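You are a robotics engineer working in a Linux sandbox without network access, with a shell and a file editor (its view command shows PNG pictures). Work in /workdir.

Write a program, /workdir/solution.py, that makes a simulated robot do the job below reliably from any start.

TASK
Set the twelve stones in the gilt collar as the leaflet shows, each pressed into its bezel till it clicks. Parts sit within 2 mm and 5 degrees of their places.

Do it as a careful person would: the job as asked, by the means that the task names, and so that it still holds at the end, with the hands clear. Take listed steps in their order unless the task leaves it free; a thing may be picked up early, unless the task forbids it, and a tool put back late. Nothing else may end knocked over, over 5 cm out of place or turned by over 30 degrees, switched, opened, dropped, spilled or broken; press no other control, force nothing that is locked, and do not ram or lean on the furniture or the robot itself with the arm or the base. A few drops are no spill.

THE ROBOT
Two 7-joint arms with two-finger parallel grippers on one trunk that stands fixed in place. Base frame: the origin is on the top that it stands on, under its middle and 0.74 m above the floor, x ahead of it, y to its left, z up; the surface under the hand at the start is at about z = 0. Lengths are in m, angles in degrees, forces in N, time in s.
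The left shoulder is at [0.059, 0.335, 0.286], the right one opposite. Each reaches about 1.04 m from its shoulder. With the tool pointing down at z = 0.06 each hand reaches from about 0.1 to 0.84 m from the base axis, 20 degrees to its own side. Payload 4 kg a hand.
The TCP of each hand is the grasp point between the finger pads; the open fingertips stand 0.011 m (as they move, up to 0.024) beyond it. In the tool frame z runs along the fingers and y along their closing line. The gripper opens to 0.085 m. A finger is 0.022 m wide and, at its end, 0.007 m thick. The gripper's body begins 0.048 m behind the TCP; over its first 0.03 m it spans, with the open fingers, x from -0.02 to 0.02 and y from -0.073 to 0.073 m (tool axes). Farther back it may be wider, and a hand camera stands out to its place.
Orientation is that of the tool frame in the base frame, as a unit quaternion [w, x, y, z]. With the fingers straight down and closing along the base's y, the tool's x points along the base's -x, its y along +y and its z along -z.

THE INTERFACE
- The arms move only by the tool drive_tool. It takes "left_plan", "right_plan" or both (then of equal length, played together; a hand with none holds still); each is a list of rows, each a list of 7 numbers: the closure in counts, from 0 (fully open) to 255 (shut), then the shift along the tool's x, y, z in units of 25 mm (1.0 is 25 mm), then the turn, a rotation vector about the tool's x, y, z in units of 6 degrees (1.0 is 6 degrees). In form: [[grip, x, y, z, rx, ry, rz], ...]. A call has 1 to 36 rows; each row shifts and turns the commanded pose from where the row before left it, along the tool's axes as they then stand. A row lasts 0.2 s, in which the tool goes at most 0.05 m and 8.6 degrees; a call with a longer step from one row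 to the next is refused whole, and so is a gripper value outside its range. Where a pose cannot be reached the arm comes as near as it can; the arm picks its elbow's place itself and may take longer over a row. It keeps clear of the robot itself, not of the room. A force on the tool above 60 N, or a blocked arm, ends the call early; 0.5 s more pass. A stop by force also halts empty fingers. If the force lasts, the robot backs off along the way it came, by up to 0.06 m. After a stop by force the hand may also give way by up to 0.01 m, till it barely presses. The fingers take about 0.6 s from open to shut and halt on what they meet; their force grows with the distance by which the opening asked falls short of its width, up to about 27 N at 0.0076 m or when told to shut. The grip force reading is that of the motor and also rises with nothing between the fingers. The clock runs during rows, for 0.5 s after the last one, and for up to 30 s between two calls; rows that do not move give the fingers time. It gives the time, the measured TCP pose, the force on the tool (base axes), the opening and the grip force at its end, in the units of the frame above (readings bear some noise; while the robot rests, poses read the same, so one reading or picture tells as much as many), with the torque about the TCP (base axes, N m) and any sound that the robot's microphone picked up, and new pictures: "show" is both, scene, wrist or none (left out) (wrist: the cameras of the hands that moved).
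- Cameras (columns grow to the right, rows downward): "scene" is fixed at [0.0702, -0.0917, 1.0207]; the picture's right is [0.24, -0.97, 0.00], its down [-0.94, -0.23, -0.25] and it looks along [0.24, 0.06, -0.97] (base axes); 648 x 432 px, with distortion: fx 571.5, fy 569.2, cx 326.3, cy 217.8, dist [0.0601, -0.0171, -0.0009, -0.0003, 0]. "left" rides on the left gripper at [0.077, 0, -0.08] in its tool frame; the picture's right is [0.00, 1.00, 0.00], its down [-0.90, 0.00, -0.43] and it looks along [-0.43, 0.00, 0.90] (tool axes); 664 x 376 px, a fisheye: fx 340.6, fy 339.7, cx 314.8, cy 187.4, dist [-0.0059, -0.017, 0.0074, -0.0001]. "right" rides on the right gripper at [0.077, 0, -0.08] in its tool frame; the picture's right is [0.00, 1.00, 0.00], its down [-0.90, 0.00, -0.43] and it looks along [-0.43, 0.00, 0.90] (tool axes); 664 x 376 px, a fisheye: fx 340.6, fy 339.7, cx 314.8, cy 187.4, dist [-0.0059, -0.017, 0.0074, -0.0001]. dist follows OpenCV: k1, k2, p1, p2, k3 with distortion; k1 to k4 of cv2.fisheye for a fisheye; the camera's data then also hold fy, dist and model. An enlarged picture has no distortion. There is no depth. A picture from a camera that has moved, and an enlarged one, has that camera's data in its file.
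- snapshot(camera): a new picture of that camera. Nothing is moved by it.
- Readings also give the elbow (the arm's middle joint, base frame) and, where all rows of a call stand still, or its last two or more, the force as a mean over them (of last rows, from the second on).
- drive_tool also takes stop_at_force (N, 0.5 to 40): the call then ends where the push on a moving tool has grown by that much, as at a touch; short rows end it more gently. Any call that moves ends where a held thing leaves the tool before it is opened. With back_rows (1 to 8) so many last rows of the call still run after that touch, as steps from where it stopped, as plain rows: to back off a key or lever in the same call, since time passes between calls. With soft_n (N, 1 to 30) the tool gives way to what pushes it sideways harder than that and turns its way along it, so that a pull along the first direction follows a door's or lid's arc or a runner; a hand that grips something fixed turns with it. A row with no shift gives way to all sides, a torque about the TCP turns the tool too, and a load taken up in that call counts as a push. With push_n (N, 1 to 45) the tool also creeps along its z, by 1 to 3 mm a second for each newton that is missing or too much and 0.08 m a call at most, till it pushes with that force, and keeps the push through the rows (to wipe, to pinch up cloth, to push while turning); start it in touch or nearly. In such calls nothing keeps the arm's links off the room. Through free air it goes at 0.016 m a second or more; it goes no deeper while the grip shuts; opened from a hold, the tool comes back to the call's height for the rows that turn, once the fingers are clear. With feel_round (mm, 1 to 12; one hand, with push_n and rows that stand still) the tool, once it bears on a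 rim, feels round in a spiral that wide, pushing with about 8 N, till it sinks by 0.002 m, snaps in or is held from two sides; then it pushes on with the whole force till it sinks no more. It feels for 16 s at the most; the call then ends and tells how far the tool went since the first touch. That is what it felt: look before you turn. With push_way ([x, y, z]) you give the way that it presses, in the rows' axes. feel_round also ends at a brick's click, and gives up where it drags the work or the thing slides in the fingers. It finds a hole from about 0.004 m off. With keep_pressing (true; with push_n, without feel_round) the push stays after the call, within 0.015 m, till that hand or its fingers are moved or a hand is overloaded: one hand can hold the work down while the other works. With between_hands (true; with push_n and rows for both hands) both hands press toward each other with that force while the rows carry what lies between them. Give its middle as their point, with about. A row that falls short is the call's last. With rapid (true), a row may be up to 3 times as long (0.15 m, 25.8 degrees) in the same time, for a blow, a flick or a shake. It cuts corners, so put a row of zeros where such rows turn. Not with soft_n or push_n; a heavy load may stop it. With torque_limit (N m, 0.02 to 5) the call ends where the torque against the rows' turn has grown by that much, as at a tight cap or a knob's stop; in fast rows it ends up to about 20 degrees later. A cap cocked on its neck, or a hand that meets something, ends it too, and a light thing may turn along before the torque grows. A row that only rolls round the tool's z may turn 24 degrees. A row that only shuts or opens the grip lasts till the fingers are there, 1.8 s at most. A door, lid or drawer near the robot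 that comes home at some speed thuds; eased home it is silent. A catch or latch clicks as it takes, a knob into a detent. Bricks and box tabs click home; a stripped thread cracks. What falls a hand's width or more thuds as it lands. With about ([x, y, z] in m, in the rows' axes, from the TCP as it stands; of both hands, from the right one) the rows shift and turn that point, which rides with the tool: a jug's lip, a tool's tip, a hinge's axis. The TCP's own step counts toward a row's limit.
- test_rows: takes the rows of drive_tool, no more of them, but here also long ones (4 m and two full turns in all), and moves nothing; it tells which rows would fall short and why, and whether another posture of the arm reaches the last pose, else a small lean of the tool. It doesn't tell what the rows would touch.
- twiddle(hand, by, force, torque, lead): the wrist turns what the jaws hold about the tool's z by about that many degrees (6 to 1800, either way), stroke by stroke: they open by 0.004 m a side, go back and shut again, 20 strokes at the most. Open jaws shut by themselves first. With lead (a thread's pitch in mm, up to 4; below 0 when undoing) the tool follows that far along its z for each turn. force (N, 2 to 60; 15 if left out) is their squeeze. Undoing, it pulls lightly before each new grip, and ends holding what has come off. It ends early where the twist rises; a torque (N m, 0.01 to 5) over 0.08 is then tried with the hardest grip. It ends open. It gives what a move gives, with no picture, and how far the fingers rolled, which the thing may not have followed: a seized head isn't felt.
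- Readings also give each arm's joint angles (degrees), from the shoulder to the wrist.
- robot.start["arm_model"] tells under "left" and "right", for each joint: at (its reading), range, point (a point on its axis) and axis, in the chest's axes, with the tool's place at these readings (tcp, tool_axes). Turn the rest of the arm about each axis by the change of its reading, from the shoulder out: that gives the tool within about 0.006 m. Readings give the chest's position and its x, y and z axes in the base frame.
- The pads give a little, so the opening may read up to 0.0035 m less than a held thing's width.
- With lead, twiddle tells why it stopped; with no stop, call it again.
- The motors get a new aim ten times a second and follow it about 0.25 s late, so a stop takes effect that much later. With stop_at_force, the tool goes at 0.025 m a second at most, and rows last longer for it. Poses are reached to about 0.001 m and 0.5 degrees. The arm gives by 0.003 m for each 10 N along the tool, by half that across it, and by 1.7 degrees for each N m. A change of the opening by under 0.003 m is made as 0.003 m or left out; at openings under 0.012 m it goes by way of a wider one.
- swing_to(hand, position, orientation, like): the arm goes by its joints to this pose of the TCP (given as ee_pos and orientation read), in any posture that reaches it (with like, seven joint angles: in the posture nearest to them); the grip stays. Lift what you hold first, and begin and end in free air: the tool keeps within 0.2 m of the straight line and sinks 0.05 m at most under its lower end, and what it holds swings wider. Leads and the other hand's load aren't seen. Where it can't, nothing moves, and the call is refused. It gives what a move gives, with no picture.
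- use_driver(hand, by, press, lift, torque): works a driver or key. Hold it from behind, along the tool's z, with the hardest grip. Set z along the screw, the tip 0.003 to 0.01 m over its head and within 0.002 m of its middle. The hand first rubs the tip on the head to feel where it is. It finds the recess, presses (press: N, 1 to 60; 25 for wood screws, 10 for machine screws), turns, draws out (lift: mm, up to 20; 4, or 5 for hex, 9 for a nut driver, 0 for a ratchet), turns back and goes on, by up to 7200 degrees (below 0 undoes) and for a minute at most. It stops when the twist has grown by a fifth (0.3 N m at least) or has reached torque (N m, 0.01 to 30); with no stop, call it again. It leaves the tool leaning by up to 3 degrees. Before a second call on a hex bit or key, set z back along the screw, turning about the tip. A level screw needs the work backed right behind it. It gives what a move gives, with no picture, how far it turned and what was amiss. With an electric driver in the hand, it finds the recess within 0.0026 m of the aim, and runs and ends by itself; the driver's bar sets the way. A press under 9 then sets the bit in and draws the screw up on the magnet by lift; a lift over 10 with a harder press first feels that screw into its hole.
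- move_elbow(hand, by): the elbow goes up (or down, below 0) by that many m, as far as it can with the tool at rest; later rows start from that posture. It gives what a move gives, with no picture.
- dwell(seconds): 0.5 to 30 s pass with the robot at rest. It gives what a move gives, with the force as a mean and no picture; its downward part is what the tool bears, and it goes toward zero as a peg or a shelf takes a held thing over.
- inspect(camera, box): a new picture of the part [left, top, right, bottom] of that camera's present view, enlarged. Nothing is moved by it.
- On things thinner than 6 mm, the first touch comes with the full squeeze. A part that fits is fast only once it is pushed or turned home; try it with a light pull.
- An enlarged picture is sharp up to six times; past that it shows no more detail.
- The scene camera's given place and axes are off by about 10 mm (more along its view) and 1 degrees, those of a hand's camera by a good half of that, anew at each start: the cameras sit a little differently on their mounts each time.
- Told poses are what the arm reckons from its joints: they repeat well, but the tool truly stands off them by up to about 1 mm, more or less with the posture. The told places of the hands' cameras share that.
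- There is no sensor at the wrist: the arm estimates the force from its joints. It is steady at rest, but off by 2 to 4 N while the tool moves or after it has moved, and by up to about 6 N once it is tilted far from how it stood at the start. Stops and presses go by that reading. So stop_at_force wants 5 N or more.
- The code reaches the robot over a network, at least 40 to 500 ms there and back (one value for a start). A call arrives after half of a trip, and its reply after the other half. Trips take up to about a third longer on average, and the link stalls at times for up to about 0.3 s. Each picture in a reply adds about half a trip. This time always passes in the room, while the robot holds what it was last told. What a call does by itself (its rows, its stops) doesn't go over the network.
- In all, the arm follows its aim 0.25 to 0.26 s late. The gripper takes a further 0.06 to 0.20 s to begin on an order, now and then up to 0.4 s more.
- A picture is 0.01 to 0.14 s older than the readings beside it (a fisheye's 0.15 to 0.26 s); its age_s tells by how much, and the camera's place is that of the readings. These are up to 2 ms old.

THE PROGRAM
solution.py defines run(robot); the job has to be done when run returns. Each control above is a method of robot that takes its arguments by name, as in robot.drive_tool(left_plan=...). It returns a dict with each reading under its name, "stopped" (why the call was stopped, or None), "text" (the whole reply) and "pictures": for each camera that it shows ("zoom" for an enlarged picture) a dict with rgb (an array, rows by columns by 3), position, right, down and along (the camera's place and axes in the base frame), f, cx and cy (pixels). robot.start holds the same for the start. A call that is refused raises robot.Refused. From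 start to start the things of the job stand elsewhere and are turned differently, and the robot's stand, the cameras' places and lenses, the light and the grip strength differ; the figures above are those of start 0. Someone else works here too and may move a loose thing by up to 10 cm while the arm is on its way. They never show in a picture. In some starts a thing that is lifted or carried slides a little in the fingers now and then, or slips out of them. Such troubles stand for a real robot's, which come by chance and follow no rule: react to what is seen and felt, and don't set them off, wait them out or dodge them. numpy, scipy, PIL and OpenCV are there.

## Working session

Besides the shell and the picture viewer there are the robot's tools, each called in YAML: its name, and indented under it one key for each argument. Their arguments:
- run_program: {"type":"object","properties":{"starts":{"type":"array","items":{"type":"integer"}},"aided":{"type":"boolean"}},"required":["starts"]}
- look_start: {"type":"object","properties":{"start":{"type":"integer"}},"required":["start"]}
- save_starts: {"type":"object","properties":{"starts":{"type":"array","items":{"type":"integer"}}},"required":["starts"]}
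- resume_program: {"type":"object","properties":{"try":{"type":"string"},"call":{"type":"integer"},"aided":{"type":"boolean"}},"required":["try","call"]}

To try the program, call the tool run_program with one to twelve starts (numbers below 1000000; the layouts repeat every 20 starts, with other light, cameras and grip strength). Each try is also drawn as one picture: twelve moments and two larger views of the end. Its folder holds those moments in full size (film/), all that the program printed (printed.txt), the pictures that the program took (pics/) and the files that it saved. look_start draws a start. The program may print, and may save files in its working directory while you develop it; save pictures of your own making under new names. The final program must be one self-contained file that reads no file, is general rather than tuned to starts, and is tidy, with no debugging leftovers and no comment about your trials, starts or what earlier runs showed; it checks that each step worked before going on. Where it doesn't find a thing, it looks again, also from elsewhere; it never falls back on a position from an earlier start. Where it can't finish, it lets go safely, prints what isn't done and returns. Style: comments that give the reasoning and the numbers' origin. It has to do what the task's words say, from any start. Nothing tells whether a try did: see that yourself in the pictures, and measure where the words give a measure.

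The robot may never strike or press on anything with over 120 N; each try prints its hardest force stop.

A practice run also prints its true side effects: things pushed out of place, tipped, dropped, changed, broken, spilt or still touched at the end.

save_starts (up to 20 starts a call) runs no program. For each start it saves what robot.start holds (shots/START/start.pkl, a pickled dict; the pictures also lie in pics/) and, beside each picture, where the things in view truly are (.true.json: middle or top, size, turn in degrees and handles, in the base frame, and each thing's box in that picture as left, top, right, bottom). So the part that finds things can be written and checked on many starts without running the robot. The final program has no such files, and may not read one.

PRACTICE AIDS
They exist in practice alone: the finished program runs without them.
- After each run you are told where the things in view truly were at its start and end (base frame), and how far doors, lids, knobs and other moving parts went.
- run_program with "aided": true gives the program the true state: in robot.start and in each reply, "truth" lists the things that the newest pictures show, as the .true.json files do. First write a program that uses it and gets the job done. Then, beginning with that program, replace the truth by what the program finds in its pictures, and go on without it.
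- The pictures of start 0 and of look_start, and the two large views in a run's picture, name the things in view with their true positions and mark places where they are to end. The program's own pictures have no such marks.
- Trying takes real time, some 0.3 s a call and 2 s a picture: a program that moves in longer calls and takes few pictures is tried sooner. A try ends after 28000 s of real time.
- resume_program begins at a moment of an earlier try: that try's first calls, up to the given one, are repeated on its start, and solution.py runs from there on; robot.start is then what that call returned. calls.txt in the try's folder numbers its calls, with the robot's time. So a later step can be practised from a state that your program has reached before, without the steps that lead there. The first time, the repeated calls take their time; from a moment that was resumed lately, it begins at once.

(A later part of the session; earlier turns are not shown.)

```bash
cd /workdir; cat src/p4_arm.py
```

```text
# ---------------------------------------------------------------------------------- planning

class Room:
    """What a hand and its arm must keep clear of: the table, boxes, upright posts and rods."""

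    def __init__(self):
        self.boxes, self.posts, self.rods = [], [], []

    def add_box(self, origin, axes, low, high):
        low, high = np.array(low), np.array(high)
        self.boxes.append((origin + axes @ (low + high) / 2, axes, (high - low) / 2))

    def add_post(self, foot, radius, top):
        self.posts.append((foot[0], foot[1], radius, top))

    def add_trunk(self):
        """The trunk's foot, neck, plate and pole, measured in pictures."""
        self.add_post((0, 0), 0.05, 0.048)
        self.add_post((0, 0), 0.04, 0.09)
        self.add_box(np.zeros(3), np.eye(3), (-0.14, -0.028, 0.088), (0.077, 0.028, 0.11))
        self.rods.append((np.array([-0.005, 0, 0.11]), np.array([-0.25, 0, 0.95]), 0.028))

    def add_jig(self, jig):
        self.add_box(jig.origin, jig.axes, -BOARD, BOARD)
        self.add_post(jig.to_base([DISC_U, 0, 0]), DISC_RADIUS, JIG_TOP)
        for side in (1, -1):   # the four stops, 64 mm long and 13 mm wide
            u, v = np.sort(side * np.array([0.106, 0.12])), (-0.033, 0.033)
            self.add_box(jig.origin, jig.axes, (u[0], v[0], 0), (u[1], v[1], JIG_TOP))
            self.add_box(jig.origin, jig.axes, (v[0], u[0], 0), (v[1], u[1], JIG_TOP))

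    def add_easel(self, foot, right, left):
        """A leaning face like the leaflet's, with all that is behind it."""
        axes = foot.axes @ Rotation.from_euler('y', LEAFLET_LEAN, degrees=True).as_matrix()
        length = LEAFLET_HEIGHT / np.cos(np.radians(LEAFLET_LEAN))
        self.add_box(foot.origin, axes, (0, right, -0.1), (0.2, left, length))

    def distance(self, points):
        """From each point to the nearest thing; below 0 inside it."""
        x, y, z = np.moveaxis(points, -1, 0)
        nearest = z.copy()
        for middle, axes, half in self.boxes:
            out = abs((points - middle) @ axes) - half
            nearest = np.minimum(nearest, norm(np.maximum(out, 0)) + np.minimum(out.max(-1), 0))
        for post_x, post_y, radius, top in self.posts:
            aside, over = np.hypot(x - post_x, y - post_y) - radius, z - top
            outside = (aside > 0) & (over > 0)
            nearest = np.minimum(nearest, np.where(outside, np.hypot(aside, over),
                                                   np.maximum(aside, over)))
        for start, end, radius in self.rods:
            nearest = np.minimum(nearest, rod_distance(points, start, end) - radius)
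        return nearest

    def hides(self, points, eye):
        """Whether something stands between the points and a camera."""
        share = np.linspace(0.04, 1, 60)[:, None, None]
        return (self.distance(points + (eye - points) * share) < 0).any(0)


def rod_distance(points, start, end):
    way = end - start
    share = ((points - start) * way).sum(-1) / (way * way).sum(-1)
    return norm(points - start - np.clip(share, 0, 1)[..., None] * way)


def hand_body(opening):
    """The hand as balls [x, y, z, radius] in the tool frame, from the description and from
    pictures of one hand taken by the other. The radii hold a margin, 1 mm at the fingers."""
    half, tip = opening / 2 / MM, tip_reach(opening) / MM
    balls = [(0, 0, -z, 43) for z in (80, 110, 140, 170, 200, 230, 260)]
    balls += [(0, 0, -310, 62), (-42, 0, -102, 31), (82, 0, -100, 31), (55, 0, -105, 24)]
    for side in (1, -1):
        for back, thick in ((0, 7), (10, 7.5), (20, 12)):
            balls += [(x, side * (half + y), tip - back, 1)
                      for x in (-11, -4, 4, 11) for y in (0, thick)]
        balls += [(x, side * (half + 13), tip - back, 16) for x in (-7, 7) for back in (34, 50)]
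        balls += [(0, side * (half / 2 + 32), -50, 25), (0, side * 48, -75, 26),
                  (55, side * 22, -155, 33)]
    return np.array(balls) * MM


def hand_gap(poses, body, room):
    """The clearance of the hand alone at each pose."""
    centres = poses[:, None, :3] + body[:, :3] @ tool_axes(poses).transpose(0, 2, 1)
    return (room.distance(centres) - body[:, 3]).min(1)


class Arm:
    """One arm's kinematics, for many postures at once. Joint angles are in radians."""
    LINK_RADIUS = 0.06
    LIMIT_MARGIN = np.radians(5)

    def __init__(self, start, name):
        model = start['arm_model'][name]
        chest, axes = np.array(start['chest position']), np.array(start['chest axes'])
        self.home = np.radians(model['at'])
        self.low, self.high = np.radians(model['range']).T
        self.points = np.array(model['point']) @ axes + chest
        self.axes = unit(np.array(model['axis']) @ axes)
        self.tcp = np.array(model['tcp']) @ axes + chest
        self.tool = Rotation.from_matrix((np.array(model['tool_axes']) @ axes).T).as_matrix()
        self.column = np.array([*self.points[0, :2], self.points[1, 2]])
        self.dice = np.random.default_rng(0)

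    def forward(self, angles):
        """The TCP, the tool's axes, and each joint's point and axis."""
        turn, shift = np.tile(np.eye(3), (len(angles), 1, 1)), np.zeros((len(angles), 3))
        points, axes = [], []
        for point, axis, angle in zip(self.points, self.axes, (angles - self.home).T):
            points.append(turn @ point + shift)
            axes.append(turn @ axis)
            turn = turn @ Rotation.from_rotvec(np.outer(angle, axis)).as_matrix()
            shift = points[-1] - turn @ point
        return turn @ self.tcp + shift, turn @ self.tool, np.stack(points, 1), np.stack(axes, 1)

    def approach(self, angles, poses, steps):
        """Steps of least joint motion toward the poses, which is how the robot follows rows.
        Returns the angles, and whether they are there and clear of the joints' ends."""
        for step in range(steps + 1):
            tcp, tool, points, axes = self.forward(angles)
            twist = Rotation.from_matrix(tool_axes(poses) @ tool.transpose(0, 2, 1)).as_rotvec()
            error = np.hstack([poses[:, :3] - tcp, twist])
            if step == steps:
                return angles, (norm(error) < 0.002) & (self.slack(angles) > self.LIMIT_MARGIN)
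            effect = np.concatenate([np.cross(axes, tcp[:, None] - points), axes], -1)
            square = effect.transpose(0, 2, 1) @ effect + 1e-5 * np.eye(6)
            change = (effect @ np.linalg.solve(square, error[..., None]))[..., 0]
            angles = angles + change / np.maximum(1, abs(change).max(1, keepdims=True) / 0.4)

    def may_reach(self, poses):
        """The elbow's range keeps the wrist, 0.31 m behind the TCP, in a shell round the shoulder."""
        span = norm(poses[:, :3] - 0.31 * tool_axes(poses)[..., 2] - self.column)
        return (span > 0.275) & (span < 0.72)

    def slack(self, angles):
        return np.minimum(angles - self.low, self.high - angles).min(1)

    def postures(self, poses):
        """A posture for each pose, from a random one with the elbow up, and whether it is good."""
        spread = np.array([0.8, 0.5, 0.8, 0.3, 0.6, 0.4, 3.0])
        angles = self.home + spread * self.dice.normal(size=(len(poses), 7))
        angles, _ = self.approach(angles, poses, 25)
        return self.approach(np.radians(wrap(np.degrees(angles))), poses, 0)

    def gap(self, angles, body, room):
        """The clearance of hand and arm from the room, and of the hand from the upper arm."""
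        tcp, tool, points, _ = self.forward(angles)
        centres = tcp[:, None] + body[:, :3] @ tool.transpose(0, 2, 1)
        shoulder, elbow, wrist = points[:, 1:2], points[:, 3:4], points[:, 5:6]
        share = np.linspace(0, 1, 7)[:, None]
        links = np.concatenate([shoulder + (elbow - shoulder) * share[3:],
                                elbow + (wrist - elbow) * share[1:-1]], 1)
        free = np.minimum(room.distance(centres), rod_distance(centres, shoulder, elbow) - 0.05)
        return np.minimum((free - body[:, 3]).min(1), room.distance(links).min(1) - self.LINK_RADIUS)

    def trace(self, angles, routes, body, room):
        """Follow each route (a row of poses) from its posture. Returns the last postures and a
        cost: joint travel, nearness to the joints' ends, and infinity where it does not go."""
        angles, cost = angles.copy(), np.zeros(len(angles))
        slack, gap = self.slack(angles), self.gap(angles, body, room)
        for start, end in zip(routes.transpose(1, 0, 2), routes.transpose(1, 0, 2)[1:]):
            way = end - start
            counts = np.ceil(np.maximum(norm(way[:, :3]) / 0.025, norm(way[:, 3:]) / 12))
            for step in range(1, int(counts.max()) + 1):
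                live = np.flatnonzero(np.isfinite(cost) & (counts >= step))
                if len(live) == 0:
                    break
                poses = start[live] + way[live] * (step / counts[live, None])
                moved, good = self.approach(angles[live], poses, 2)
                needed = np.minimum(gap[live] - 0.2 * MM, 0)   # a hand that is too near may leave
                gap[live] = self.gap(moved, body, room)
                good &= gap[live] > needed
                cost[live] += np.where(good, 0.15 * abs(moved - angles[live]).max(1), np.inf)
                angles[live] = moved
                slack[live] = np.minimum(slack[live], self.slack(moved))
        return angles, cost + 0.5 * ramp(slack, np.radians(25), 0) + self.awkwardness(angles)

    def awkwardness(self, angles):
        """A low elbow comes near the things on the table. An arm that is twisted, or bent
        backward at the shoulder, soon runs out of turn."""
        elbow = self.forward(angles)[2][:, 3]
        twist = abs(angles[:, [0, 2, 4]]).max(1)
        return (ramp(elbow[:, 2] - self.column[2], 0.25, 0.0) + ramp(twist, 1.9, 3.0)
                + 1.2 * ramp(angles[:, 1], -0.05, -0.4))

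    def swing_is_clear(self, start, end, body, room):
        """A swing moves all joints evenly; it keeps 15 mm more than rows do once under way. It
        must be well within the robot's own bounds, or the robot may take a way of its own."""
        share = np.linspace(0, 1, 26)
        angles = start + np.outer(share, end - start)
        tcp = self.forward(angles)[0]
        if (rod_distance(tcp, tcp[0], tcp[-1] + 1e-6).max() > 0.16
                or tcp[:, 2].min() < tcp[[0, -1], 2].min() - 0.03):
            return False
        margin = 0.015 * ramp(np.minimum(share, 1 - share), 0, 0.2)
        return (self.gap(angles[1:], body, room) > margin[1:]).all()

    def stations(self, body, room):
        """Random poses in free air round the shoulder, and a posture for each."""
        low, high = (-2.6, 0.2, 0.2, -180, -30), (2.6, 0.75, 0.55, 180, 30)
        bearing, radius, *rest = self.dice.uniform(low, high, (700, 5)).T
        poses = np.column_stack([self.column[0] + radius * np.cos(bearing),
                                 self.column[1] + radius * np.sin(bearing), *rest])
        angles, good = self.postures(poses)
        good &= self.gap(angles, body, room) > 0.03
        return poses[good], angles[good]


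# ------------------------------------------------------------------------------------ moving

class Hand:
    """One hand of the robot: its rows, its camera, and getting it from place to place."""

    def __init__(self, robot, name):
        self.robot, self.name = robot, name
        self.arm = Arm(robot.start, name)
        self.reading = robot.start
        self.lens = robot.start['pictures'][name]
        self.mount = np.zeros(6)
        self.jig = None             # where this hand's camera sees the jig, once calibrated
        # A cost for using this hand, which grows where its camera fails or is overexposed.
        self.doubt = 6.0 * float((self.lens['rgb'].min(-1) > 247).mean())
        self.parked = None          # the arm's angles when it was last out of the way
        self.opening = FULL_OPENING
        self.squeeze = False
        self.clicked = False        # whether the stone at hand was heard to click home
        self.aim = self.measured()  # rows go on from the commanded pose, which is not told
        self.aim_is_stale = False

    def read(self, name):
        return np.array(self.reading[f'{self.name}_{name}'])

    def measured(self):
        w, x, y, z = self.read('orientation')
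        return self.read('ee_pos'), Rotation.from_quat([x, y, z, w])

    def pose(self):
        axes = self.aim[1].as_matrix()
        turn = np.arctan2([-axes[0, 1], axes[2, 0]], [axes[1, 1], -axes[2, 2]])
        return np.r_[self.aim[0], np.degrees(turn)]

    def angles(self):
        return np.radians(self.read('joint angles'))

    def closure(self):
        return 255 if self.squeeze else round(255 * (1 - self.opening / FULL_OPENING))

    def rows_to(self, poses, stride, degrees=7.5):
        """Rows through the poses, of at most stride and degrees each, and the aim after each."""
        rows, aims, (place, turn) = [], [], self.aim
        start = self.pose()
        for end in poses:
            count = int(np.ceil(max(norm(end[:3] - start[:3]) / stride,
                                    norm(end[3:] - start[3:]) / degrees, 1e-3)))
            for pose in np.linspace(start, end, count + 1)[1:]:
                aims.append((pose[:3], Rotation.from_matrix(tool_axes(pose))))
                shift = turn.inv().apply(pose[:3] - place) / 0.025
                twist = (turn.inv() * aims[-1][1]).as_rotvec(degrees=True) / 6
                rows.append([self.closure(), *shift.tolist(), *twist.tolist()])
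                place, turn = aims[-1]
            start = end
        return rows, aims

    def drive(self, rows, **options):
        self.reading = self.robot.drive_tool(**{f'{self.name}_plan': rows}, **options)
        for sound in re.findall('snap|click|pop', str(self.reading.get('heard'))):
            self.clicked = sound != 'pop'   # a stone pops as it comes loose again
        return self.reading['stopped']

    def rest(self, count=1, **options):
        return self.drive([[self.closure(), 0, 0, 0, 0, 0, 0]] * count, **options)

    def follow(self, poses, stride, **options):
        """Drive through the poses, whose yaws go on from the present one. Returns why the robot
        stopped, or None."""
        rows, aims = self.rows_to(poses, stride)
        for first in range(0, len(rows), 36):
            stopped = self.drive(rows[first:first + 36], **options)
            if stopped:
                self.aim, self.aim_is_stale = self.measured(), True
                return stopped
        self.aim = aims[-1]
        return None

    def move(self, pose, stride=0.02, **options):
        """Drive straight to a pose, by the shorter turn."""
        pose, yaw = np.array(pose), self.pose()[3]
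        pose[3] = yaw + wrap(pose[3] - yaw)
        return self.follow([pose], stride, **options)

    def settle(self):
        """In free air, pull the supposed aim toward the measured pose. Friction scatters that by
        half a millimetre, so it is followed fully only when the aim is known to be off."""
        place, turn = self.measured()
        far = self.aim_is_stale or norm(place - self.aim[0]) > 1.5 * MM
        gain = 1.0 if far else 0.3
        twist = (self.aim[1].inv() * turn).as_rotvec()
        self.aim = (self.aim[0] + gain * (place - self.aim[0]),
                    self.aim[1] * Rotation.from_rotvec(gain * twist))
        self.aim_is_stale = False

    def rise(self, by):
        stopped = self.move(raised(self.pose(), by))
        self.settle()
        return stopped

    def open_to(self, opening):
        self.opening, self.squeeze = opening, False
        self.rest()

    def shut(self):
        self.squeeze = True
        self.rest()
        self.opening = float(self.read('width'))

    def ways_by_rows(self, routes, hub):
        """Ways to each route's first pose: either way round in yaw; level or over a height;
        straight, or bent over the hub or to a side. Returns the ways, their routes' numbers and
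        a cost for the detour. A load stays as low as it can."""
        here, ways, numbers, costs = self.pose(), [], [], []
        for number, goal in enumerate(routes[:, 0]):
            short = wrap(goal[3] - here[3])
            middle = (here[:2] + goal[:2]) / 2
            aside = 0.1 * unit(np.cross(UP, goal[:3] - here[:3]))[:2]
            bends = [(middle, 0, 0), (hub[:2], 0, 0.1)]
            if self.squeeze:
                bends += [(middle + aside, 0, 0.15), (middle - aside, 0, 0.15), (hub[:2], 0.2, 3)]
            else:
                bends += [(middle, 0.2, 0.1), (hub[:2], 0.36, 0.2)]
            for turn in (short, short - np.copysign(360, short)):
                end = np.r_[goal[:3], here[3] + turn, goal[4]]
                for place, height, cost in bends:
                    way = np.array([here, here, (here + end) / 2, end, end])
                    way[1:4, 2] = max(here[2], end[2], height)
                    way[2, :2] = place
                    ways.append(way)
                    numbers.append(number)
                    costs.append(cost)
        return np.array(ways), np.array(numbers), np.array(costs)

    def options_by_swing(self, routes, costs, room, body):
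        """Postures from which the routes can be followed, as (cost, route's number, angles),
        cheapest first."""
        numbers = np.arange(360) % len(routes)
        angles, good = self.arm.postures(routes[numbers, 0])
        good &= self.arm.gap(angles, body, room) > 0
        if not good.any():
            return []
        numbers, angles = numbers[good], angles[good]
        total = costs[numbers] + self.arm.trace(angles, routes[numbers], body, room)[1]
        total += 0.15 * abs(angles - self.angles()).max(1)
        return [(total[k], numbers[k], angles[k]) for k in total.argsort() if np.isfinite(total[k])]

    def swing(self, pose, angles):
        x, y, z, w = Rotation.from_matrix(tool_axes(pose)).as_quat().tolist()
        try:
            self.reading = self.robot.swing_to(hand=self.name, position=pose[:3].tolist(),
                                               orientation=[w, x, y, z],
                                               like=np.degrees(angles).tolist())
        except self.robot.Refused:
            return False
        self.aim, self.aim_is_stale = (pose[:3], Rotation.from_matrix(tool_axes(pose))), False
        return True

    def swing_to_one(self, goals, body, room):
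        """Swing to one of the goals (cost, pose, angles), by way of stations where that is needed.
        Only the swings of the cheapest chain are checked, and struck out if they do not go.
        Returns the goal's number, or None."""
        costs, poses, angles = map(np.array, zip(*goals))
        more_poses, more_angles = self.arm.stations(body, room)
        poses = np.vstack([poses, more_poses, self.pose()])
        angles = np.vstack([angles, more_angles, self.angles()])
        lengths = (0.15 + 0.15 * abs(angles[:, None] - angles).max(-1)
                   + norm(poses[:, None, :3] - poses[:, :3]) ** 2)
        at = len(poses) - 1
        lengths[:, at] = np.inf
        is_clear = cache(lambda a, b: self.arm.swing_is_clear(angles[a], angles[b], body, room))
        for _ in range(500):
            total, before = dijkstra(lengths, indices=at, return_predecessors=True)
            chain = [int((total[:len(costs)] + costs).argmin())]
            if np.isinf(total[chain[0]]):
                break
            while chain[0] != at:
                chain.insert(0, int(before[chain[0]]))
            if len(chain) == 1:
                return at
            swings = list(zip(chain, chain[1:]))
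            bad = next((swing for swing in swings if not is_clear(*swing)), None)
            if bad is None and self.swing(poses[chain[1]], angles[chain[1]]):
                at = chain[1]
                self.arrive(self.reading['stopped'], poses[at])
            else:
                start, end = bad or swings[0]
                lengths[start, end] = np.inf
                lengths[:, end] += 0.02   # what blocks one swing to a place often blocks others
        return None

    def can_follow(self, poses):
        """Whether the robot, too, finds these poses in reach, tried in long rows."""
        rows, _ = self.rows_to(poses, 0.1, 25)
        reply = self.robot.test_rows(**{f'{self.name}_plan': rows[:36]})
        return 'fall short' not in reply['text']

    def go(self, routes, costs, room, hub):
        """Go to the first pose of a route that the arm can follow to its end, the cheapest that
        it finds. Rows are preferred; a swing changes the posture, and may end higher up. Returns
        the route's number, or None where there is no way."""
        body, stride = hand_body(self.opening), 0.02 if self.squeeze else 0.04
        ways, numbers, detours = self.ways_by_rows(routes[:24], hub)
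        onward = routes[numbers, 1:] - routes[numbers, :1] + ways[:, -1:]
        starts = np.tile(self.angles(), (len(ways), 1))
        total = costs[numbers] + detours + self.arm.trace(
            starts, np.concatenate([ways, onward], 1), body, room)[1]
        by_rows = next((k for k in total.argsort()[:4]
                        if np.isfinite(total[k]) and self.can_follow(ways[k, 1:])), None)
        worth = np.inf if by_rows is None else total[by_rows] - (3.0 if self.squeeze else 0.7)
        goals = []
        for lift in (0.0, 0.12) if worth > costs.min() + 0.4 else ():
            longer = np.concatenate([raised(routes[:, :1], lift), routes], 1)
            goals += [(cost + lift, longer[number, 0], angles, number) for cost, number, angles
                      in self.options_by_swing(longer, costs, room, body)[:25] if cost + lift < worth]
        start = self.angles()
        reached = self.swing_to_one([goal[:3] for goal in goals], body, room) if goals else None
        if reached is not None:
            number = goals[reached][3]
            self.arrive(self.move(routes[number, 0], stride), routes[number, 0])
            return number
        if by_rows is None or (self.angles() != start).any():
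            return None
        self.arrive(self.follow(straightened(ways[by_rows]), stride), ways[by_rows, -1])
        return numbers[by_rows]

    def reach(self, routes, costs, room, hub):
        """As go; where there is no way from here, try from higher up and from over the hub."""
        over_hub = np.array([[[*hub[:2], 0.3, yaw, 0]] for yaw in range(0, 360, 30)])
        for stations in (None, raised(self.pose(), 0.1)[None, None], over_hub):
            if stations is None or self.go(stations, np.zeros(len(stations)), room, hub) is not None:
                number = self.go(routes, costs, room, hub)
                if number is not None:
                    return number
        raise Trouble(f'the {self.name} arm finds no clear way to {routes[0, 0, :3].round(3)}')

    def arrive(self, stopped, goal):
        if not stopped and norm(self.read('ee_pos') - goal[:3]) > 2 * MM:
            self.rest(3)   # after a long sweep the arm may still be catching up
        self.settle()
        if stopped or norm(self.read('ee_pos') - goal[:3]) > 0.008:
            raise Trouble(f'the {self.name} hand stopped on its way: {stopped or "it fell short"}')

    def look(self, box=None):
        """A picture from the hand's camera: the whole, or the box enlarged."""
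        if box is None:
            return View(self.robot.snapshot(camera=self.name)['pictures'][self.name], self.mount)
        reply = self.robot.inspect(camera=self.name, box=[int(edge) for edge in box])
        return View(reply['pictures']['zoom'], self.mount)

    def look_round(self, point, half):
        """An enlarged picture of what lies within about half (m) of a point."""
        place, turn = self.measured()
        down = np.cross(CAMERA_ALONG, [0, 1, 0])
        now = dict(self.lens, position=place + turn.apply(CAMERA), right=turn.apply([0, 1, 0]),
                   down=turn.apply(down), along=turn.apply(CAMERA_ALONG))
        view = View(now, self.mount)
        size = np.array(view.rgb.shape[1::-1])
        pixels = min(half / MM * view.pixels_per_mm(point), size[1] / 2)
        middle = np.clip(view.project(point), pixels, size - pixels)
        return self.look([*(middle - pixels), *(middle + pixels)])

    def in_own_way(self, points, eye):
        """Whether the fingers stand between the points and this hand's camera."""
        place, turn = self.measured()
        eye, points = turn.inv().apply(eye - place), turn.inv().apply(points - place)
        x, y, z = np.moveaxis(eye + unit(points - eye) * np.linspace(0.05, 0.16, 45)[:, None, None], -1, 0)
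        outside = abs(y) - self.opening / 2
        return ((abs(x) < 0.02) & (z < tip_reach(self.opening) + 0.002)
                & (outside > -0.002) & (outside < 0.03)).any(0)


def straightened(way):
    """The poses of a way after its first, without those that repeat the one before."""
    keep = [end for start, end in zip(way, way[1:]) if abs(end - start).max() > 1e-4]
    return keep or [way[-1]]
```

```bash
cd /workdir; head -c 29000 src/p5_job.py
```

```text
# ----------------------------------------------------------------------------------- the job

# Where the camera looks for stones, in the jig's frame: u, v, height, and the hand's yaw. The
# first four cover the table round the jig; the rest see it again from other sides and nearer.
SURVEY = [(0.05, -0.2, 0.35, 0), (-0.17, -0.18, 0.35, 0), (-0.17, 0.18, 0.35, 0),
          (0.05, 0.2, 0.35, 0), (0.1, 0.0, 0.33, 0), (-0.12, 0.0, 0.4, 0),
          (-0.05, -0.33, 0.3, 90), (-0.2, -0.12, 0.28, 90), (-0.2, 0.12, 0.28, 90),
          (-0.05, 0.33, 0.3, 90), (-0.3, -0.15, 0.35, 0), (-0.3, 0.15, 0.35, 0)]


def opening_for(stone):
    """The fingers leave 6 mm a side round a stone on the table; on the jig there is room for 3."""
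    return 2 * stone.kind.radius + (6 * MM if stone.foot[2] > 0 else 12 * MM)


def upright_pitch(stone, yaw, pitch):
    """The pitch at which a stone that was gripped at this yaw and pitch stands upright. One that
    lies on its dome can go either way, and goes where the hand has more room to turn."""
    if stone.tilt == 180:
        return pitch - np.copysign(180, pitch - np.mean(PITCHES))
    return pitch - stone.tilt * np.cos(np.radians(yaw - stone.bearing))


class Job:
    def __init__(self, robot):
        self.robot = robot
        self.hands = [Hand(robot, 'right'), Hand(robot, 'left')]
        self.hand = None      # the one at work; the other is parked
        self.jig = None
        self.leaflet = None
        self.loose = []       # the stones seen lying about
        self.done = []        # the bezels whose stones have clicked home
        self.held = None      # the foot of the held stone, in the tool frame
        self.righting = 0.0   # the pitch at which the held stone is upright
        self.first_seen = []  # the stones as they stood at the start
        self.fallen = set()   # the kinds of which a stone may have fallen
        self.lost = []        # where stones were last, that have been moved or have slipped
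        self.failed = []      # (hand, place) of each attempt to take a stone that did not work

    # ---- the room

    def other(self, hand):
        return self.hands[hand is self.hands[0]]

    def fixtures(self, hand):
        """The robot, with the other arm as it stands while this hand works, the jig and the leaflet."""
        room = Room()
        room.add_trunk()
        for each in self.hands:
            column = each.arm.column
            room.add_post(column, 0.05, column[2])
            room.rods.append((column - 0.02 * UP, column + 0.02 * UP, 0.075))
        other = self.other(hand)
        angles = other.parked if other is self.hand else other.angles()
        if angles is not None:
            tcp, tool, points, _ = other.arm.forward(angles[None])
            chain = [*points[0, [1, 3, 5]], tcp[0], tcp[0] + tool[0] @ CAMERA]
            room.rods += [(start, end, 0.07) for start, end in zip(chain, chain[1:])]
        if self.jig:
            room.add_jig(self.jig)
        if self.leaflet:
            room.add_easel(self.leaflet, -LEAFLET_HALF_WIDTH, LEAFLET_HALF_WIDTH)
        return room

    def room(self, hand, but=None):
        """All that is or may be in the hand's way, but one stone."""
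        room, jig = self.fixtures(hand), self.jig
        # The wall is behind the leaflet, and other work stands along it and far to the sides.
        room.add_box(jig.origin, jig.axes, (0.355, -2, 0), (2, 2, 2))
        room.add_easel(Frame(*jig.to_base([0.2 if self.leaflet else 0.14, 0, 0])[:2], jig.yaw), -2, 2)
        for near, far in ((0.46, 2), (-2, -0.46)):
            room.add_easel(Frame(*jig.to_base([0.16, 0, 0])[:2], jig.yaw), near, far)
        for near, far in ((0.58, 2), (-2, -0.58)):
            room.add_box(jig.origin, jig.axes, (-2, near, 0), (2, far, 0.2))
        for stone in self.loose + [Stone(bezel.kind, self.seat(bezel)) for bezel in self.done]:
            if stone is not but:
                room.add_post(stone.foot, stone.kind.radius, stone.foot[2] + stone.kind.height)
        return room

    def seat(self, bezel):
        """The middle of a bezel's floor."""
        return self.jig.to_base([bezel.u, bezel.v, FLOOR])

    def reach(self, hand, routes, costs, but=None):
        """Take the hand to the start of one of the routes; returns that route."""
        order = [k for k in np.argsort(costs) if hand.arm.may_reach(routes[k]).all()][:60]
        if not order:
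            raise Trouble(f'{routes[0, 0, :3].round(3)} is out of the {hand.name} arm\'s reach')
        hub = self.jig.to_base([-0.03, 0, 0]) if self.jig else np.array([0.35, 0, 0])
        routes = routes[order]
        return routes[hand.reach(routes, costs[order], self.room(hand, but), hub)]

    def park(self, hand):
        """Take a hand up and out to its own side."""
        side = np.sign(hand.arm.column[1])
        choices = grid((90, 70, 110, 130, 50), (0.38, 0.28), np.arange(0, 360, 60))
        bearing, radius, yaw = np.radians(choices[:, 0]), choices[:, 1], choices[:, 2]
        poses = np.column_stack([hand.arm.column[0] + radius * np.cos(bearing),
                                 hand.arm.column[1] + radius * np.sin(bearing) * side,
                                 np.full(len(yaw), 0.42), yaw, 0 * yaw])
        clear = hand_gap(poses, hand_body(FULL_OPENING), self.room(hand)) > 0.02
        costs = abs(choices[:, 0] - 90) / 50 + (0.38 - radius) * 4
        self.reach(hand, poses[clear, None], costs[clear])
        hand.parked = hand.angles()

    def use(self, hand):
        """Make a hand the one at work."""
        if hand is not self.hand:
            self.park(self.other(hand))
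            self.hand = hand
        if hand.jig is None:
            self.calibrate()
        self.jig = hand.jig

    # ---- looking

    def aim_camera(self, target, distance, yaws, pitch):
        """Point the camera at a target, with the hand at or near one of the yaws."""
        choices = grid(yaws, (0, 15, -15, 30, -30), (0, 12, -12))
        turns = np.column_stack([self.jig.yaw + choices[:, 0] + choices[:, 1], pitch + choices[:, 2]])
        poses = poses_for(target, turns, CAMERA + distance * CAMERA_ALONG)
        self.reach(self.hand, poses[:, None], abs(choices[:, 1:]).sum(1) / 40)

    def locate_jig(self):
        """Find the jig roughly: in the first pictures, or else from raised and turned hands."""
        def search(pictures):
            return max((find_jig(View(picture), Frame(0.35, 0, 0), 0.35, np.arange(-180, 180, 5))
                        for picture in pictures), key=lambda match: match[1])

        jig, score = search(self.robot.start['pictures'].values())
        for hand in self.hands:
            hand.rise(0.1)
        for turn in (0, 25, -50):
            if score > 0.7:
                break
            for hand in self.hands:
                hand.move(hand.pose() + [-0.04, 0, 0, turn, 8])
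            jig, score = search([hand.look().picture for hand in self.hands]
                                + [self.robot.snapshot(camera='scene')['pictures']['scene']])
        if score < 0.55:
            raise Trouble('the jig is not in sight')
        self.jig = jig

    def calibrate(self):
        """Find the camera's true mount, and the jig, from views of the felt with the hand turned
        and leaning in different ways."""
        hand, jig, sights = self.hand, self.jig, []
        hand.open_to(FULL_OPENING)
        for yaw, pitch, distance in ((0, 20, 0.3), (60, 0, 0.27), (120, 25, 0.3), (170, 5, 0.28),
                                     (90, 10, 0.32), (30, 10, 0.33), (0, 0, 0.3)):
            middle = jig.to_base([0, 0, BOARD[2]])
            try:
                self.aim_camera(middle, distance, (yaw, -yaw), pitch)
            except Trouble:
                continue
            picture = hand.look_round(middle, 0.16).picture
            edges = measure_felt(picture, hand.mount, jig)
            if edges is None:
                continue
            sights.append((picture, edges))
            hand.mount, jig, misfit = fit_mount(sights, jig)
            if misfit > 3.5:   # one of the sights is wrong, and it may be any of them
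                hand.mount, jig, sights = np.zeros(6), self.jig, []
            elif len(sights) == 1:
                self.jig = jig if self.other(hand).jig is None else self.jig
            elif len(sights) == 4:
                hand.jig = jig
                return
        hand.doubt += 3
        raise Trouble(f'the {hand.name} camera does not get enough clear views of the jig')

    def locate_leaflet(self):
        """Without a sure match, the room keeps the leaflet's place free right behind the jig."""
        for left, pitch in ((0, -12), (0.08, -20), (-0.08, -5)):
            self.aim_camera(self.jig.to_base([0.2, left, 0.12]), 0.4, (0,), pitch)
            foot, score = find_leaflet(self.hand.look(), self.jig)
            if score > 0.4:
                self.leaflet = foot
                return

    def ground(self, point):
        """The height of what a stone would stand on at a point."""
        u, v, _ = self.jig.from_base(point)
        if abs(u) > BOARD[0] or abs(v) > BOARD[1]:
            return 0.0
        if np.hypot(u - DISC_U, v) < DISC_RADIUS:
            return JIG_TOP
        return FLOOR if np.hypot((u + 0.02) / 0.086, v / 0.104) < 1 and u < 0.022 else BOARD[2]

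    def stones_in(self, view, middle, half):
        """The stones that a picture shows within half (m) of a point, but those that are set."""
        hand, room, found = self.hand, self.fixtures(self.hand), []
        taken = [Stone(bezel.kind, self.seat(bezel)) for bezel in self.done]
        taken += [Stone(WHITE, place) for place in self.jig.to_base(SCREWS)]   # they look alike

        def hidden(points):
            return room.hides(points, view.origin) | hand.in_own_way(points, view.origin)

        for kind, point in round_spots(view, middle, half):
            # A stone on the jig is higher up along the same line of sight.
            sight = (view.origin - point) / (view.origin[2] - point[2])
            height = self.ground(point) and self.ground(point + sight * FLOOR)
            foot = point + sight * height - point[2] * UP
            if any(norm((foot - other.foot)[:2]) < other.kind.radius + 0.5 * kind.radius
                   for other in found + taken):
                continue
            stone, score = fit_stone(view, Stone(kind, foot), 5 * MM, hidden)
            if kind in self.fallen and 0.2 < score <= 0.42:
                # The best of many outlines fits anything a little better, hence the deduction.
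                score = max(fit_stone(view, Stone(kind, stone.foot, *posture), 3 * MM)[1] - 0.1
                            for posture in ON_SIDE[::2])
            # Empty bezels and screws are round too, but hardly differ from what is round them.
            needed = 0.15 if kind is WHITE and height == 0 else 0.85
            if score > 0.42 and contrast(view, stone) > needed:
                found.append(stone)
        return found

    def note_stones(self, view, middle, half):
        """Add the stones that a picture shows to the loose ones, in place of older sightings."""
        seen = self.stones_in(view, middle, half)
        self.loose = [old for old in self.loose
                      if all(norm((old.foot - new.foot)[:2]) > old.kind.radius + new.kind.radius
                             for new in seen)] + seen
        return seen

    def look_from(self, u, v, height, yaw):
        """Look down on the table from about this place in the jig's frame."""
        choices = grid((0, 180), (0, 20, -20), (0, 0.06), (1, 0.7))
        places = np.column_stack([u + 0 * choices[:, 0], v * choices[:, 3], height + choices[:, 2]])
        # At a pitch of 15 degrees the part of the picture that is free of the fingers faces down.
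        turns = np.column_stack([self.jig.yaw + yaw + choices[:, 0] + choices[:, 1], 15 + 0 * places[:, 0]])
        poses = poses_for(self.jig.to_base(places), turns, CAMERA)
        costs = abs(choices[:, 1]) / 50 + choices[:, 2] * 6 + (1 - choices[:, 3]) * 2
        self.reach(self.hand, poses[:, None], costs)
        middle = self.hand.lens['cx']
        view = self.hand.look([middle - 205, 0, middle + 205, 310])
        self.note_stones(view, view.origin, 0.3)

    def missing(self):
        wanted = [bezel.kind for bezel in BEZELS if bezel not in self.done]
        seen = [stone.kind for stone in self.loose]
        return [kind for kind in KINDS if seen.count(kind) < wanted.count(kind)]

    def survey(self, at_least=0):
        """Look over the table till all stones that are still to be set are seen."""
        self.hand.open_to(FULL_OPENING)
        first = [(*self.jig.from_base(place)[:2], 0.26, 0) for place in self.lost]
        self.lost = []
        for number, viewpoint in enumerate(first + SURVEY):
            if number >= at_least and not self.missing():
                return
            try:
                self.look_from(*viewpoint)
            except Trouble:
                continue

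    def find(self, kind):
        """Look for what was lost; with no stone of this kind in sight, with both cameras."""
        def none_seen():
            return not any(stone.kind is kind for stone in self.loose)

        if self.lost or none_seen():
            self.survey()
        if none_seen():
            self.use(self.other(self.hand))
            self.survey()

    # ---- taking a stone

    def grasps(self, hand, stone):
        """Routes (over the stone, at the stone) for gripping it, and their costs. Where room is
        tight the pads sit off its middle, or the hand leans, which means a second grip later."""
        yaws = stone.bearing + np.arange(0, 360, 180 if stone.tilt == 90 else 15)
        yaw, pitch, offset = grid(yaws, np.arange(-40, 41, 10), (0, 3, -3, 6, -6)).T
        tips = np.column_stack([offset * MM, 0 * yaw, tip_reach(2 * stone.kind.radius) + 0 * yaw])
        poses = poses_for(stone.foot + TIP_HEIGHT * UP, np.column_stack([yaw, pitch]), tips)
        routes = np.stack([raised(poses, CARRY_HEIGHT - stone.foot[2]), poses], 1)
        room, body = self.room(hand, stone), hand_body(opening_for(stone))
        gaps = np.minimum(hand_gap(poses, body, room), hand_gap(routes[:, 0], body, room))
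        costs = 0.08 * abs(offset) + 1.5 * ramp(gaps, 4 * MM, 0) + abs(wrap(yaw - hand.pose()[3])) / 2000
        if stone.tilt:   # the tilt that will be left when it is put down counts
            upright = upright_pitch(stone, yaw, pitch)
            costs += abs(upright - np.clip(upright, *PITCHES)) / 20
        else:
            costs += (pitch != 0) * (1.5 + 0.02 * abs(pitch))
        good = (gaps > 0) & hand.arm.may_reach(poses) & hand.arm.may_reach(routes[:, 0])
        order = [k for k in np.argsort(costs) if good[k]][:60]
        return routes[order], costs[order]

    def choose(self, kind):
        """The stone of this kind, and the hand, with the easiest grip. One that has fallen on the
        jig comes first, as it is in the way."""
        stones = [stone for stone in self.loose if stone.kind is kind]
        on_jig = [stone for stone in stones if stone.foot[2] > 0]
        best = (np.inf, None, None)
        for hand in (self.hand, self.other(self.hand)):
            for stone in stones:
                change = (hand is not self.hand) + hand.doubt + 1.5 * sum(
                    who is hand and norm(place - stone.foot) < 0.01 for who, place in self.failed)
                change += 10 * bool(on_jig and stone.foot[2] == 0)
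                if best[0] < change + 1.0:
                    continue
                routes, costs = self.grasps(hand, stone)
                if len(routes) == 0:
                    continue
                options = hand.options_by_swing(routes, costs, self.room(hand, stone),
                                                hand_body(opening_for(stone)))
                if options and options[0][0] + change < best[0]:
                    best = (options[0][0] + change, stone, hand)
        if best[1] is None:
            raise Trouble(f'no {kind.name} stone is seen where a hand can grip it')
        return best[1:]

    def forget(self, stone):
        self.loose = [each for each in self.loose if each is not stone]

    def go_over(self, stone):
        routes, costs = self.grasps(self.hand, stone)
        if len(routes) == 0:
            raise Trouble(f'there is no room to grip the {stone.kind.name} stone')
        return self.reach(self.hand, routes, costs, stone)

    def look_again(self, stone):
        """The stone as seen from close above it, for it may have been moved; and that view."""
        self.forget(stone)
        view = self.hand.look_round(stone.foot, 0.055)
        seen = self.note_stones(view, stone.foot, 0.07)
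        for each in sorted(seen, key=lambda each: norm(each.foot - stone.foot)):
            if each.kind is stone.kind and norm((each.foot - stone.foot)[:2]) < 0.02:
                return each, view
        self.lost.append(stone.foot)
        raise Trouble(f'the {stone.kind.name} stone is no longer where it was')

    def may_have_fallen(self, stone):
        return stone.kind in self.fallen and all(
            norm(first.foot - stone.foot) > 5 * MM for first in self.first_seen if first.kind is stone.kind)

    def examine(self, stone):
        """How a stone lies. The views are 25 and 55 degrees from the vertical, from a side where
        nothing hides it; from straight above, the gilt and a stone's flat back mirror the lamp."""
        eyes = stone.foot + 0.07 * UP - 0.1 * circle(12) @ self.jig.axes.T
        hidden = self.room(self.hand, stone).hides(stone.foot + 7 * MM * UP, eyes)
        yaws = np.arange(0, 360, 30)[hidden == hidden.min()]
        self.aim_camera(stone.foot, 0.19, yaws, 0)
        stone, steep = self.look_again(stone)
        self.aim_camera(stone.foot, 0.19, yaws, -30)
        fitted, score = fit_posture(steep, self.hand.look_round(stone.foot, 0.04), stone)
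        if score < 0.3:
            raise Trouble(f'it is not clear how the {stone.kind.name} stone lies')
        self.forget(stone)
        self.loose.append(fitted)
        return fitted

    def pick(self, stone):
        """Grip the stone and lift it to the carrying height. Returns whether it can be set from
        this grip: not if it was taken with a leaning hand, off the jig, or lying."""
        hand, kind = self.hand, stone.kind
        if self.may_have_fallen(stone):
            stone = self.examine(stone)
            hand.open_to(opening_for(stone))
        else:
            hand.open_to(opening_for(stone))
            self.go_over(stone)
            stone, _ = self.look_again(stone)
        over, at = self.go_over(stone)
        if hand.move(at, stride=5 * MM, stop_at_force=8):
            self.fallen.add(kind)
            raise Trouble(f'the fingers met something on the way down to the {kind.name} stone')
        hand.settle()
        hand.shut()
        self.forget(stone)
        place, turn = hand.measured()
        self.held = turn.inv().apply(stone.foot - place) * [1, 0, 1]   # the fingers centre it
        self.righting = upright_pitch(stone, *at[3:])
        self.check_grip(kind)
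        hand.move(over)
        self.check_grip(kind)
        return at[4] == 0 and stone.foot[2] == 0 and stone.tilt == 0

    def check_grip(self, kind):
        if abs(self.hand.read('width') - 2 * kind.radius) > 2 * MM:
            self.held = None
            self.lost.append(self.hand.read('ee_pos'))
            self.fallen.add(kind)
            raise Trouble(f'the {kind.name} stone is not between the fingers')

    def empty_hand(self, kind):
        """After a failed step: go up to the carrying height, and put down what is still held."""
        hand = self.hand
        if self.held is not None:
            self.check_grip(kind)
        elif hand.squeeze:
            hand.open_to(float(hand.read('width')) + 5 * MM)
        missing = CARRY_HEIGHT + tip_reach(0.02) - hand.pose()[2]
        if missing > 0:
            hand.rise(missing + TIP_HEIGHT)
        if self.held is not None:
            self.put_down(kind)

    def put_down(self, kind):
        """Put the held stone on a free part of the table, where a plain grip can take it, and as
        nearly upright as the hand can lean. From within 45 degrees it settles on its back."""
        hand = self.hand
        spots = self.jig.to_base(grid(np.arange(-0.2, 0.07, 0.03), np.arange(-0.3, 0.31, 0.03), [0]))
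        room = self.room(hand)
        upright = np.column_stack([spots + 0.03 * UP, np.zeros((len(spots), 2))])
        low = np.array([room.distance(spots + way * 0.035 + 0.01 * UP) for way in circle(12)]).min(0)
        free = ((low > 0.009) & (room.distance(spots + 0.01 * UP) > 0.009)
                & (room.distance(spots + 0.12 * UP) > 0.1) & hand.arm.may_reach(upright))
        here, body = hand.pose(), hand_body(2 * kind.radius + 12 * MM)
        spots = spots[free][np.argsort(norm(spots[free] - here[:3]))[:5]]
        if len(spots) == 0:
            raise Trouble('there is no free place to put a stone down')
        number, yaw = grid(range(len(spots)), here[3] + np.arange(-180, 180, 30)).T
        places = spots[number.astype(int)]
        pitch = np.clip(self.righting, *PITCHES)
        poses = poses_for(places, np.column_stack([yaw, pitch + 0 * yaw]), self.held)
        poses = raised(poses, np.maximum(MM - hand_gap(poses, body, Room()), 0))   # clear the table
        routes = np.stack([raised(poses, CARRY_HEIGHT), poses], 1)
        costs = 0.05 * number + abs(yaw - here[3]) / 1000 + 5 * (hand_gap(poses, body, room) < 0)
        over, at = self.reach(hand, routes, costs)
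        self.check_grip(kind)
        hand.move(raised(at, 12 * MM))
        hand.move(raised(at, -4 * MM), stride=1.5 * MM, stop_at_force=5)
        place, turn = hand.measured()
        self.loose.append(Stone(kind, (place + turn.apply(self.held)) * [1, 1, 0]))
        hand.open_to(2 * kind.radius + 12 * MM)
        self.held = None
        hand.move(over)
        hand.settle()

    # ---- setting a stone

    def carry_to(self, bezel):
        """Carry the stone to just short of its bezel, so that the camera sees both, with the
        fingers turned to where they have most room beside the neighbours."""
        hand, seat = self.hand, self.seat(bezel)
        turns = grid(np.arange(0, 360, 15), [0])
        seated = poses_for(seat, turns, self.held)
        gaps = hand_gap(seated, hand_body(2 * bezel.kind.radius + 5 * MM), self.room(hand))
        short = poses_for(seat, turns, self.held + [2 * bezel.kind.radius - 5 * MM, 0, 0])
        lift = CARRY_HEIGHT - FLOOR
        routes = np.stack([raised(short, lift), raised(seated, lift), raised(seated, 2 * MM)], 1)
        good = gaps > 0
        if not good.any():
            raise Trouble(f'there is no room for the fingers at the {bezel.kind.name} bezel')
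        self.reach(hand, routes[good], 2 * ramp(gaps[good], 4 * MM, 0))
        self.check_grip(bezel.kind)

    def see_bezel(self, bezel):
        """The middle of the bezel's floor, and where the stone now sits in the fingers. Both come
        from one picture, so that what is left of the camera's error cancels."""
        hand, seat, kind = self.hand, self.seat(bezel), bezel.kind
        place, turn = hand.measured()
        foot = place + turn.apply(self.held)
        view = hand.look_round(0.6 * seat + 0.4 * foot, 0.048)
        stone, score = fit_stone(view, Stone(kind, foot), 8 * MM)
        if score < 0.3:
            raise Trouble(f'the {kind.name} stone does not sit straight in the fingers')
        self.held = turn.inv().apply(stone.foot - place)
        seat, score = fit_bezel(view, kind, seat)
        if score < 0.25:
            hand.doubt += 1
            raise Trouble(f'the {kind.name} bezel is not clearly seen')
        return seat

    def height_of(self, point):
        """How high a point of the tool frame is."""
        place, turn = self.hand.measured()
        return (place + turn.apply(point))[2]

    def press(self, foot, forces):
        """Push harder step by step till the click; then ease off. A stone stops 1.7 mm short of
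        the floor till it clicks; if it is deeper without a click, it is the fingers that bear."""
        hand = self.hand
        for force in forces:
            if not hand.clicked and (force == forces[0] or self.height_of(foot) > FLOOR - 0.2 * MM):
                hand.rest(8, push_n=force)
        # The arm gives by 0.3 mm for each newton, so its aim is that far too deep by now. The force
        # may read 4 N high, and a pull of 5 N can free the stone again, so 5 N of the push stay.
        spring = 0.3 * MM * max(hand.read('ft_force')[2] - 5, 0)
        hand.drive([[hand.closure(), 0, 0, -spring / 0.05, 0, 0, 0]] * 2)
        hand.aim, hand.aim_is_stale = hand.measured(), True

    def press_on_dome(self, kind, seat):
        """Press a stone that was let go in its bezel with the tips of the shut fingers."""
        hand, foot = self.hand, np.array([0, 0, tip_reach(0) + kind.height])
        seated = poses_for(seat, hand.pose()[None, 3:], foot)[0]
        hand.move(raised(seated, 12 * MM), stride=5 * MM)
        hand.settle()
        hand.open_to(0.0)
        touched = hand.move(raised(seated, -3 * MM), stride=1.2 * MM, stop_at_force=6)
        if touched and self.height_of(foot) < RIM - 0.5 * MM:
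            self.press(foot, (20, 32, 45))

    def insert(self, bezel):
        """Lower the held stone into its bezel and press it home."""
        hand, kind = self.hand, bezel.kind
        self.carry_to(bezel)
        seat = self.see_bezel(bezel)
        seated = poses_for(seat, hand.pose()[None, 3:], self.held)[0]
        hand.move(raised(seated, CARRY_HEIGHT - FLOOR), stride=0.01)
        blocked = hand.move(raised(seated, 9 * MM), stride=5 * MM, stop_at_force=10)
        self.check_grip(kind)
        if blocked:
            self.lost.append(seat)
            raise Trouble(f'something lies on the {kind.name} bezel')
        hand.settle()
        hand.clicked = False
        hand.move(raised(seated, -3 * MM), stride=1.2 * MM, stop_at_force=6)
        self.check_grip(kind)
        if self.height_of(self.held) > RIM - 0.8 * MM and not hand.clicked:
            hand.rest(8, push_n=10, feel_round=3)
        self.press(self.held, (15, 25, 35))
        if not hand.clicked and self.height_of(self.held) > RIM - 0.8 * MM:
            raise Trouble(f'the {kind.name} stone does not go into its bezel')
        place, turn = hand.measured()
        seat[:2] = (place + turn.apply(self.held))[:2]
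        hand.open_to(2 * kind.radius + 5 * MM)
        self.held = None
        for _ in range(2):
            if not hand.clicked:   # it has slid up between the fingers, or has come loose again
                self.press_on_dome(kind, seat)
        hand.rise(0.04)
        if not hand.clicked:
            self.lost.append(seat)
            self.fallen.add(kind)
            raise Trouble(f'the {kind.name} stone did not click')
        self.done.append(bezel)

    def fill(self, bezel):
        """Set one stone, beginning anew from what is seen whenever a step fails."""
        kind = bezel.kind
        for _ in range(20):
            try:
                self.empty_hand(kind)
                self.find(kind)
                stone, hand = self.choose(kind)
                self.failed.append((hand, stone.foot))
                self.use(hand)
                ready = self.pick(stone)
                self.failed.pop()
                if ready:   # else the next round begins by standing it on the table
                    self.insert(bezel)
                    return
            except Trouble as trouble:
                print(f'Trying again: {trouble}.')
        self.empty_hand(kind)
        raise Trouble(f'a {kind.name} stone could not be set')

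    def work(self):
        self.locate_jig()
        # The arm that stands farther from the wall has more room.
        first, second = sorted(self.hands, key=lambda hand: (
            hand.doubt > 1.5, round(self.jig.from_base(hand.arm.column)[0], 1)))
        try:
            self.use(first)
        except Trouble as trouble:
            print(f'Trying the other hand: {trouble}.')
            self.use(second)
        self.locate_leaflet()
        self.survey(at_least=4)
        self.first_seen = list(self.loose)
        for bezel in BEZELS:
            self.fill(bezel)

    def check(self):
        """Look at the collar, and keep as done only the bezels that are seen to hold their stones."""
        self.hand.open_to(FULL_OPENING)
        middle, unseen = self.jig.to_base([-0.045, 0, RIM]), self.done
        for yaw, pitch in ((0, 20), (90, 10), (180, 10)):
            self.aim_camera(middle, 0.22, (yaw, -yaw), pitch)
            view = self.hand.look_round(middle, 0.1)
            unseen = [bezel for bezel in unseen if not is_seated(view, bezel.k
```

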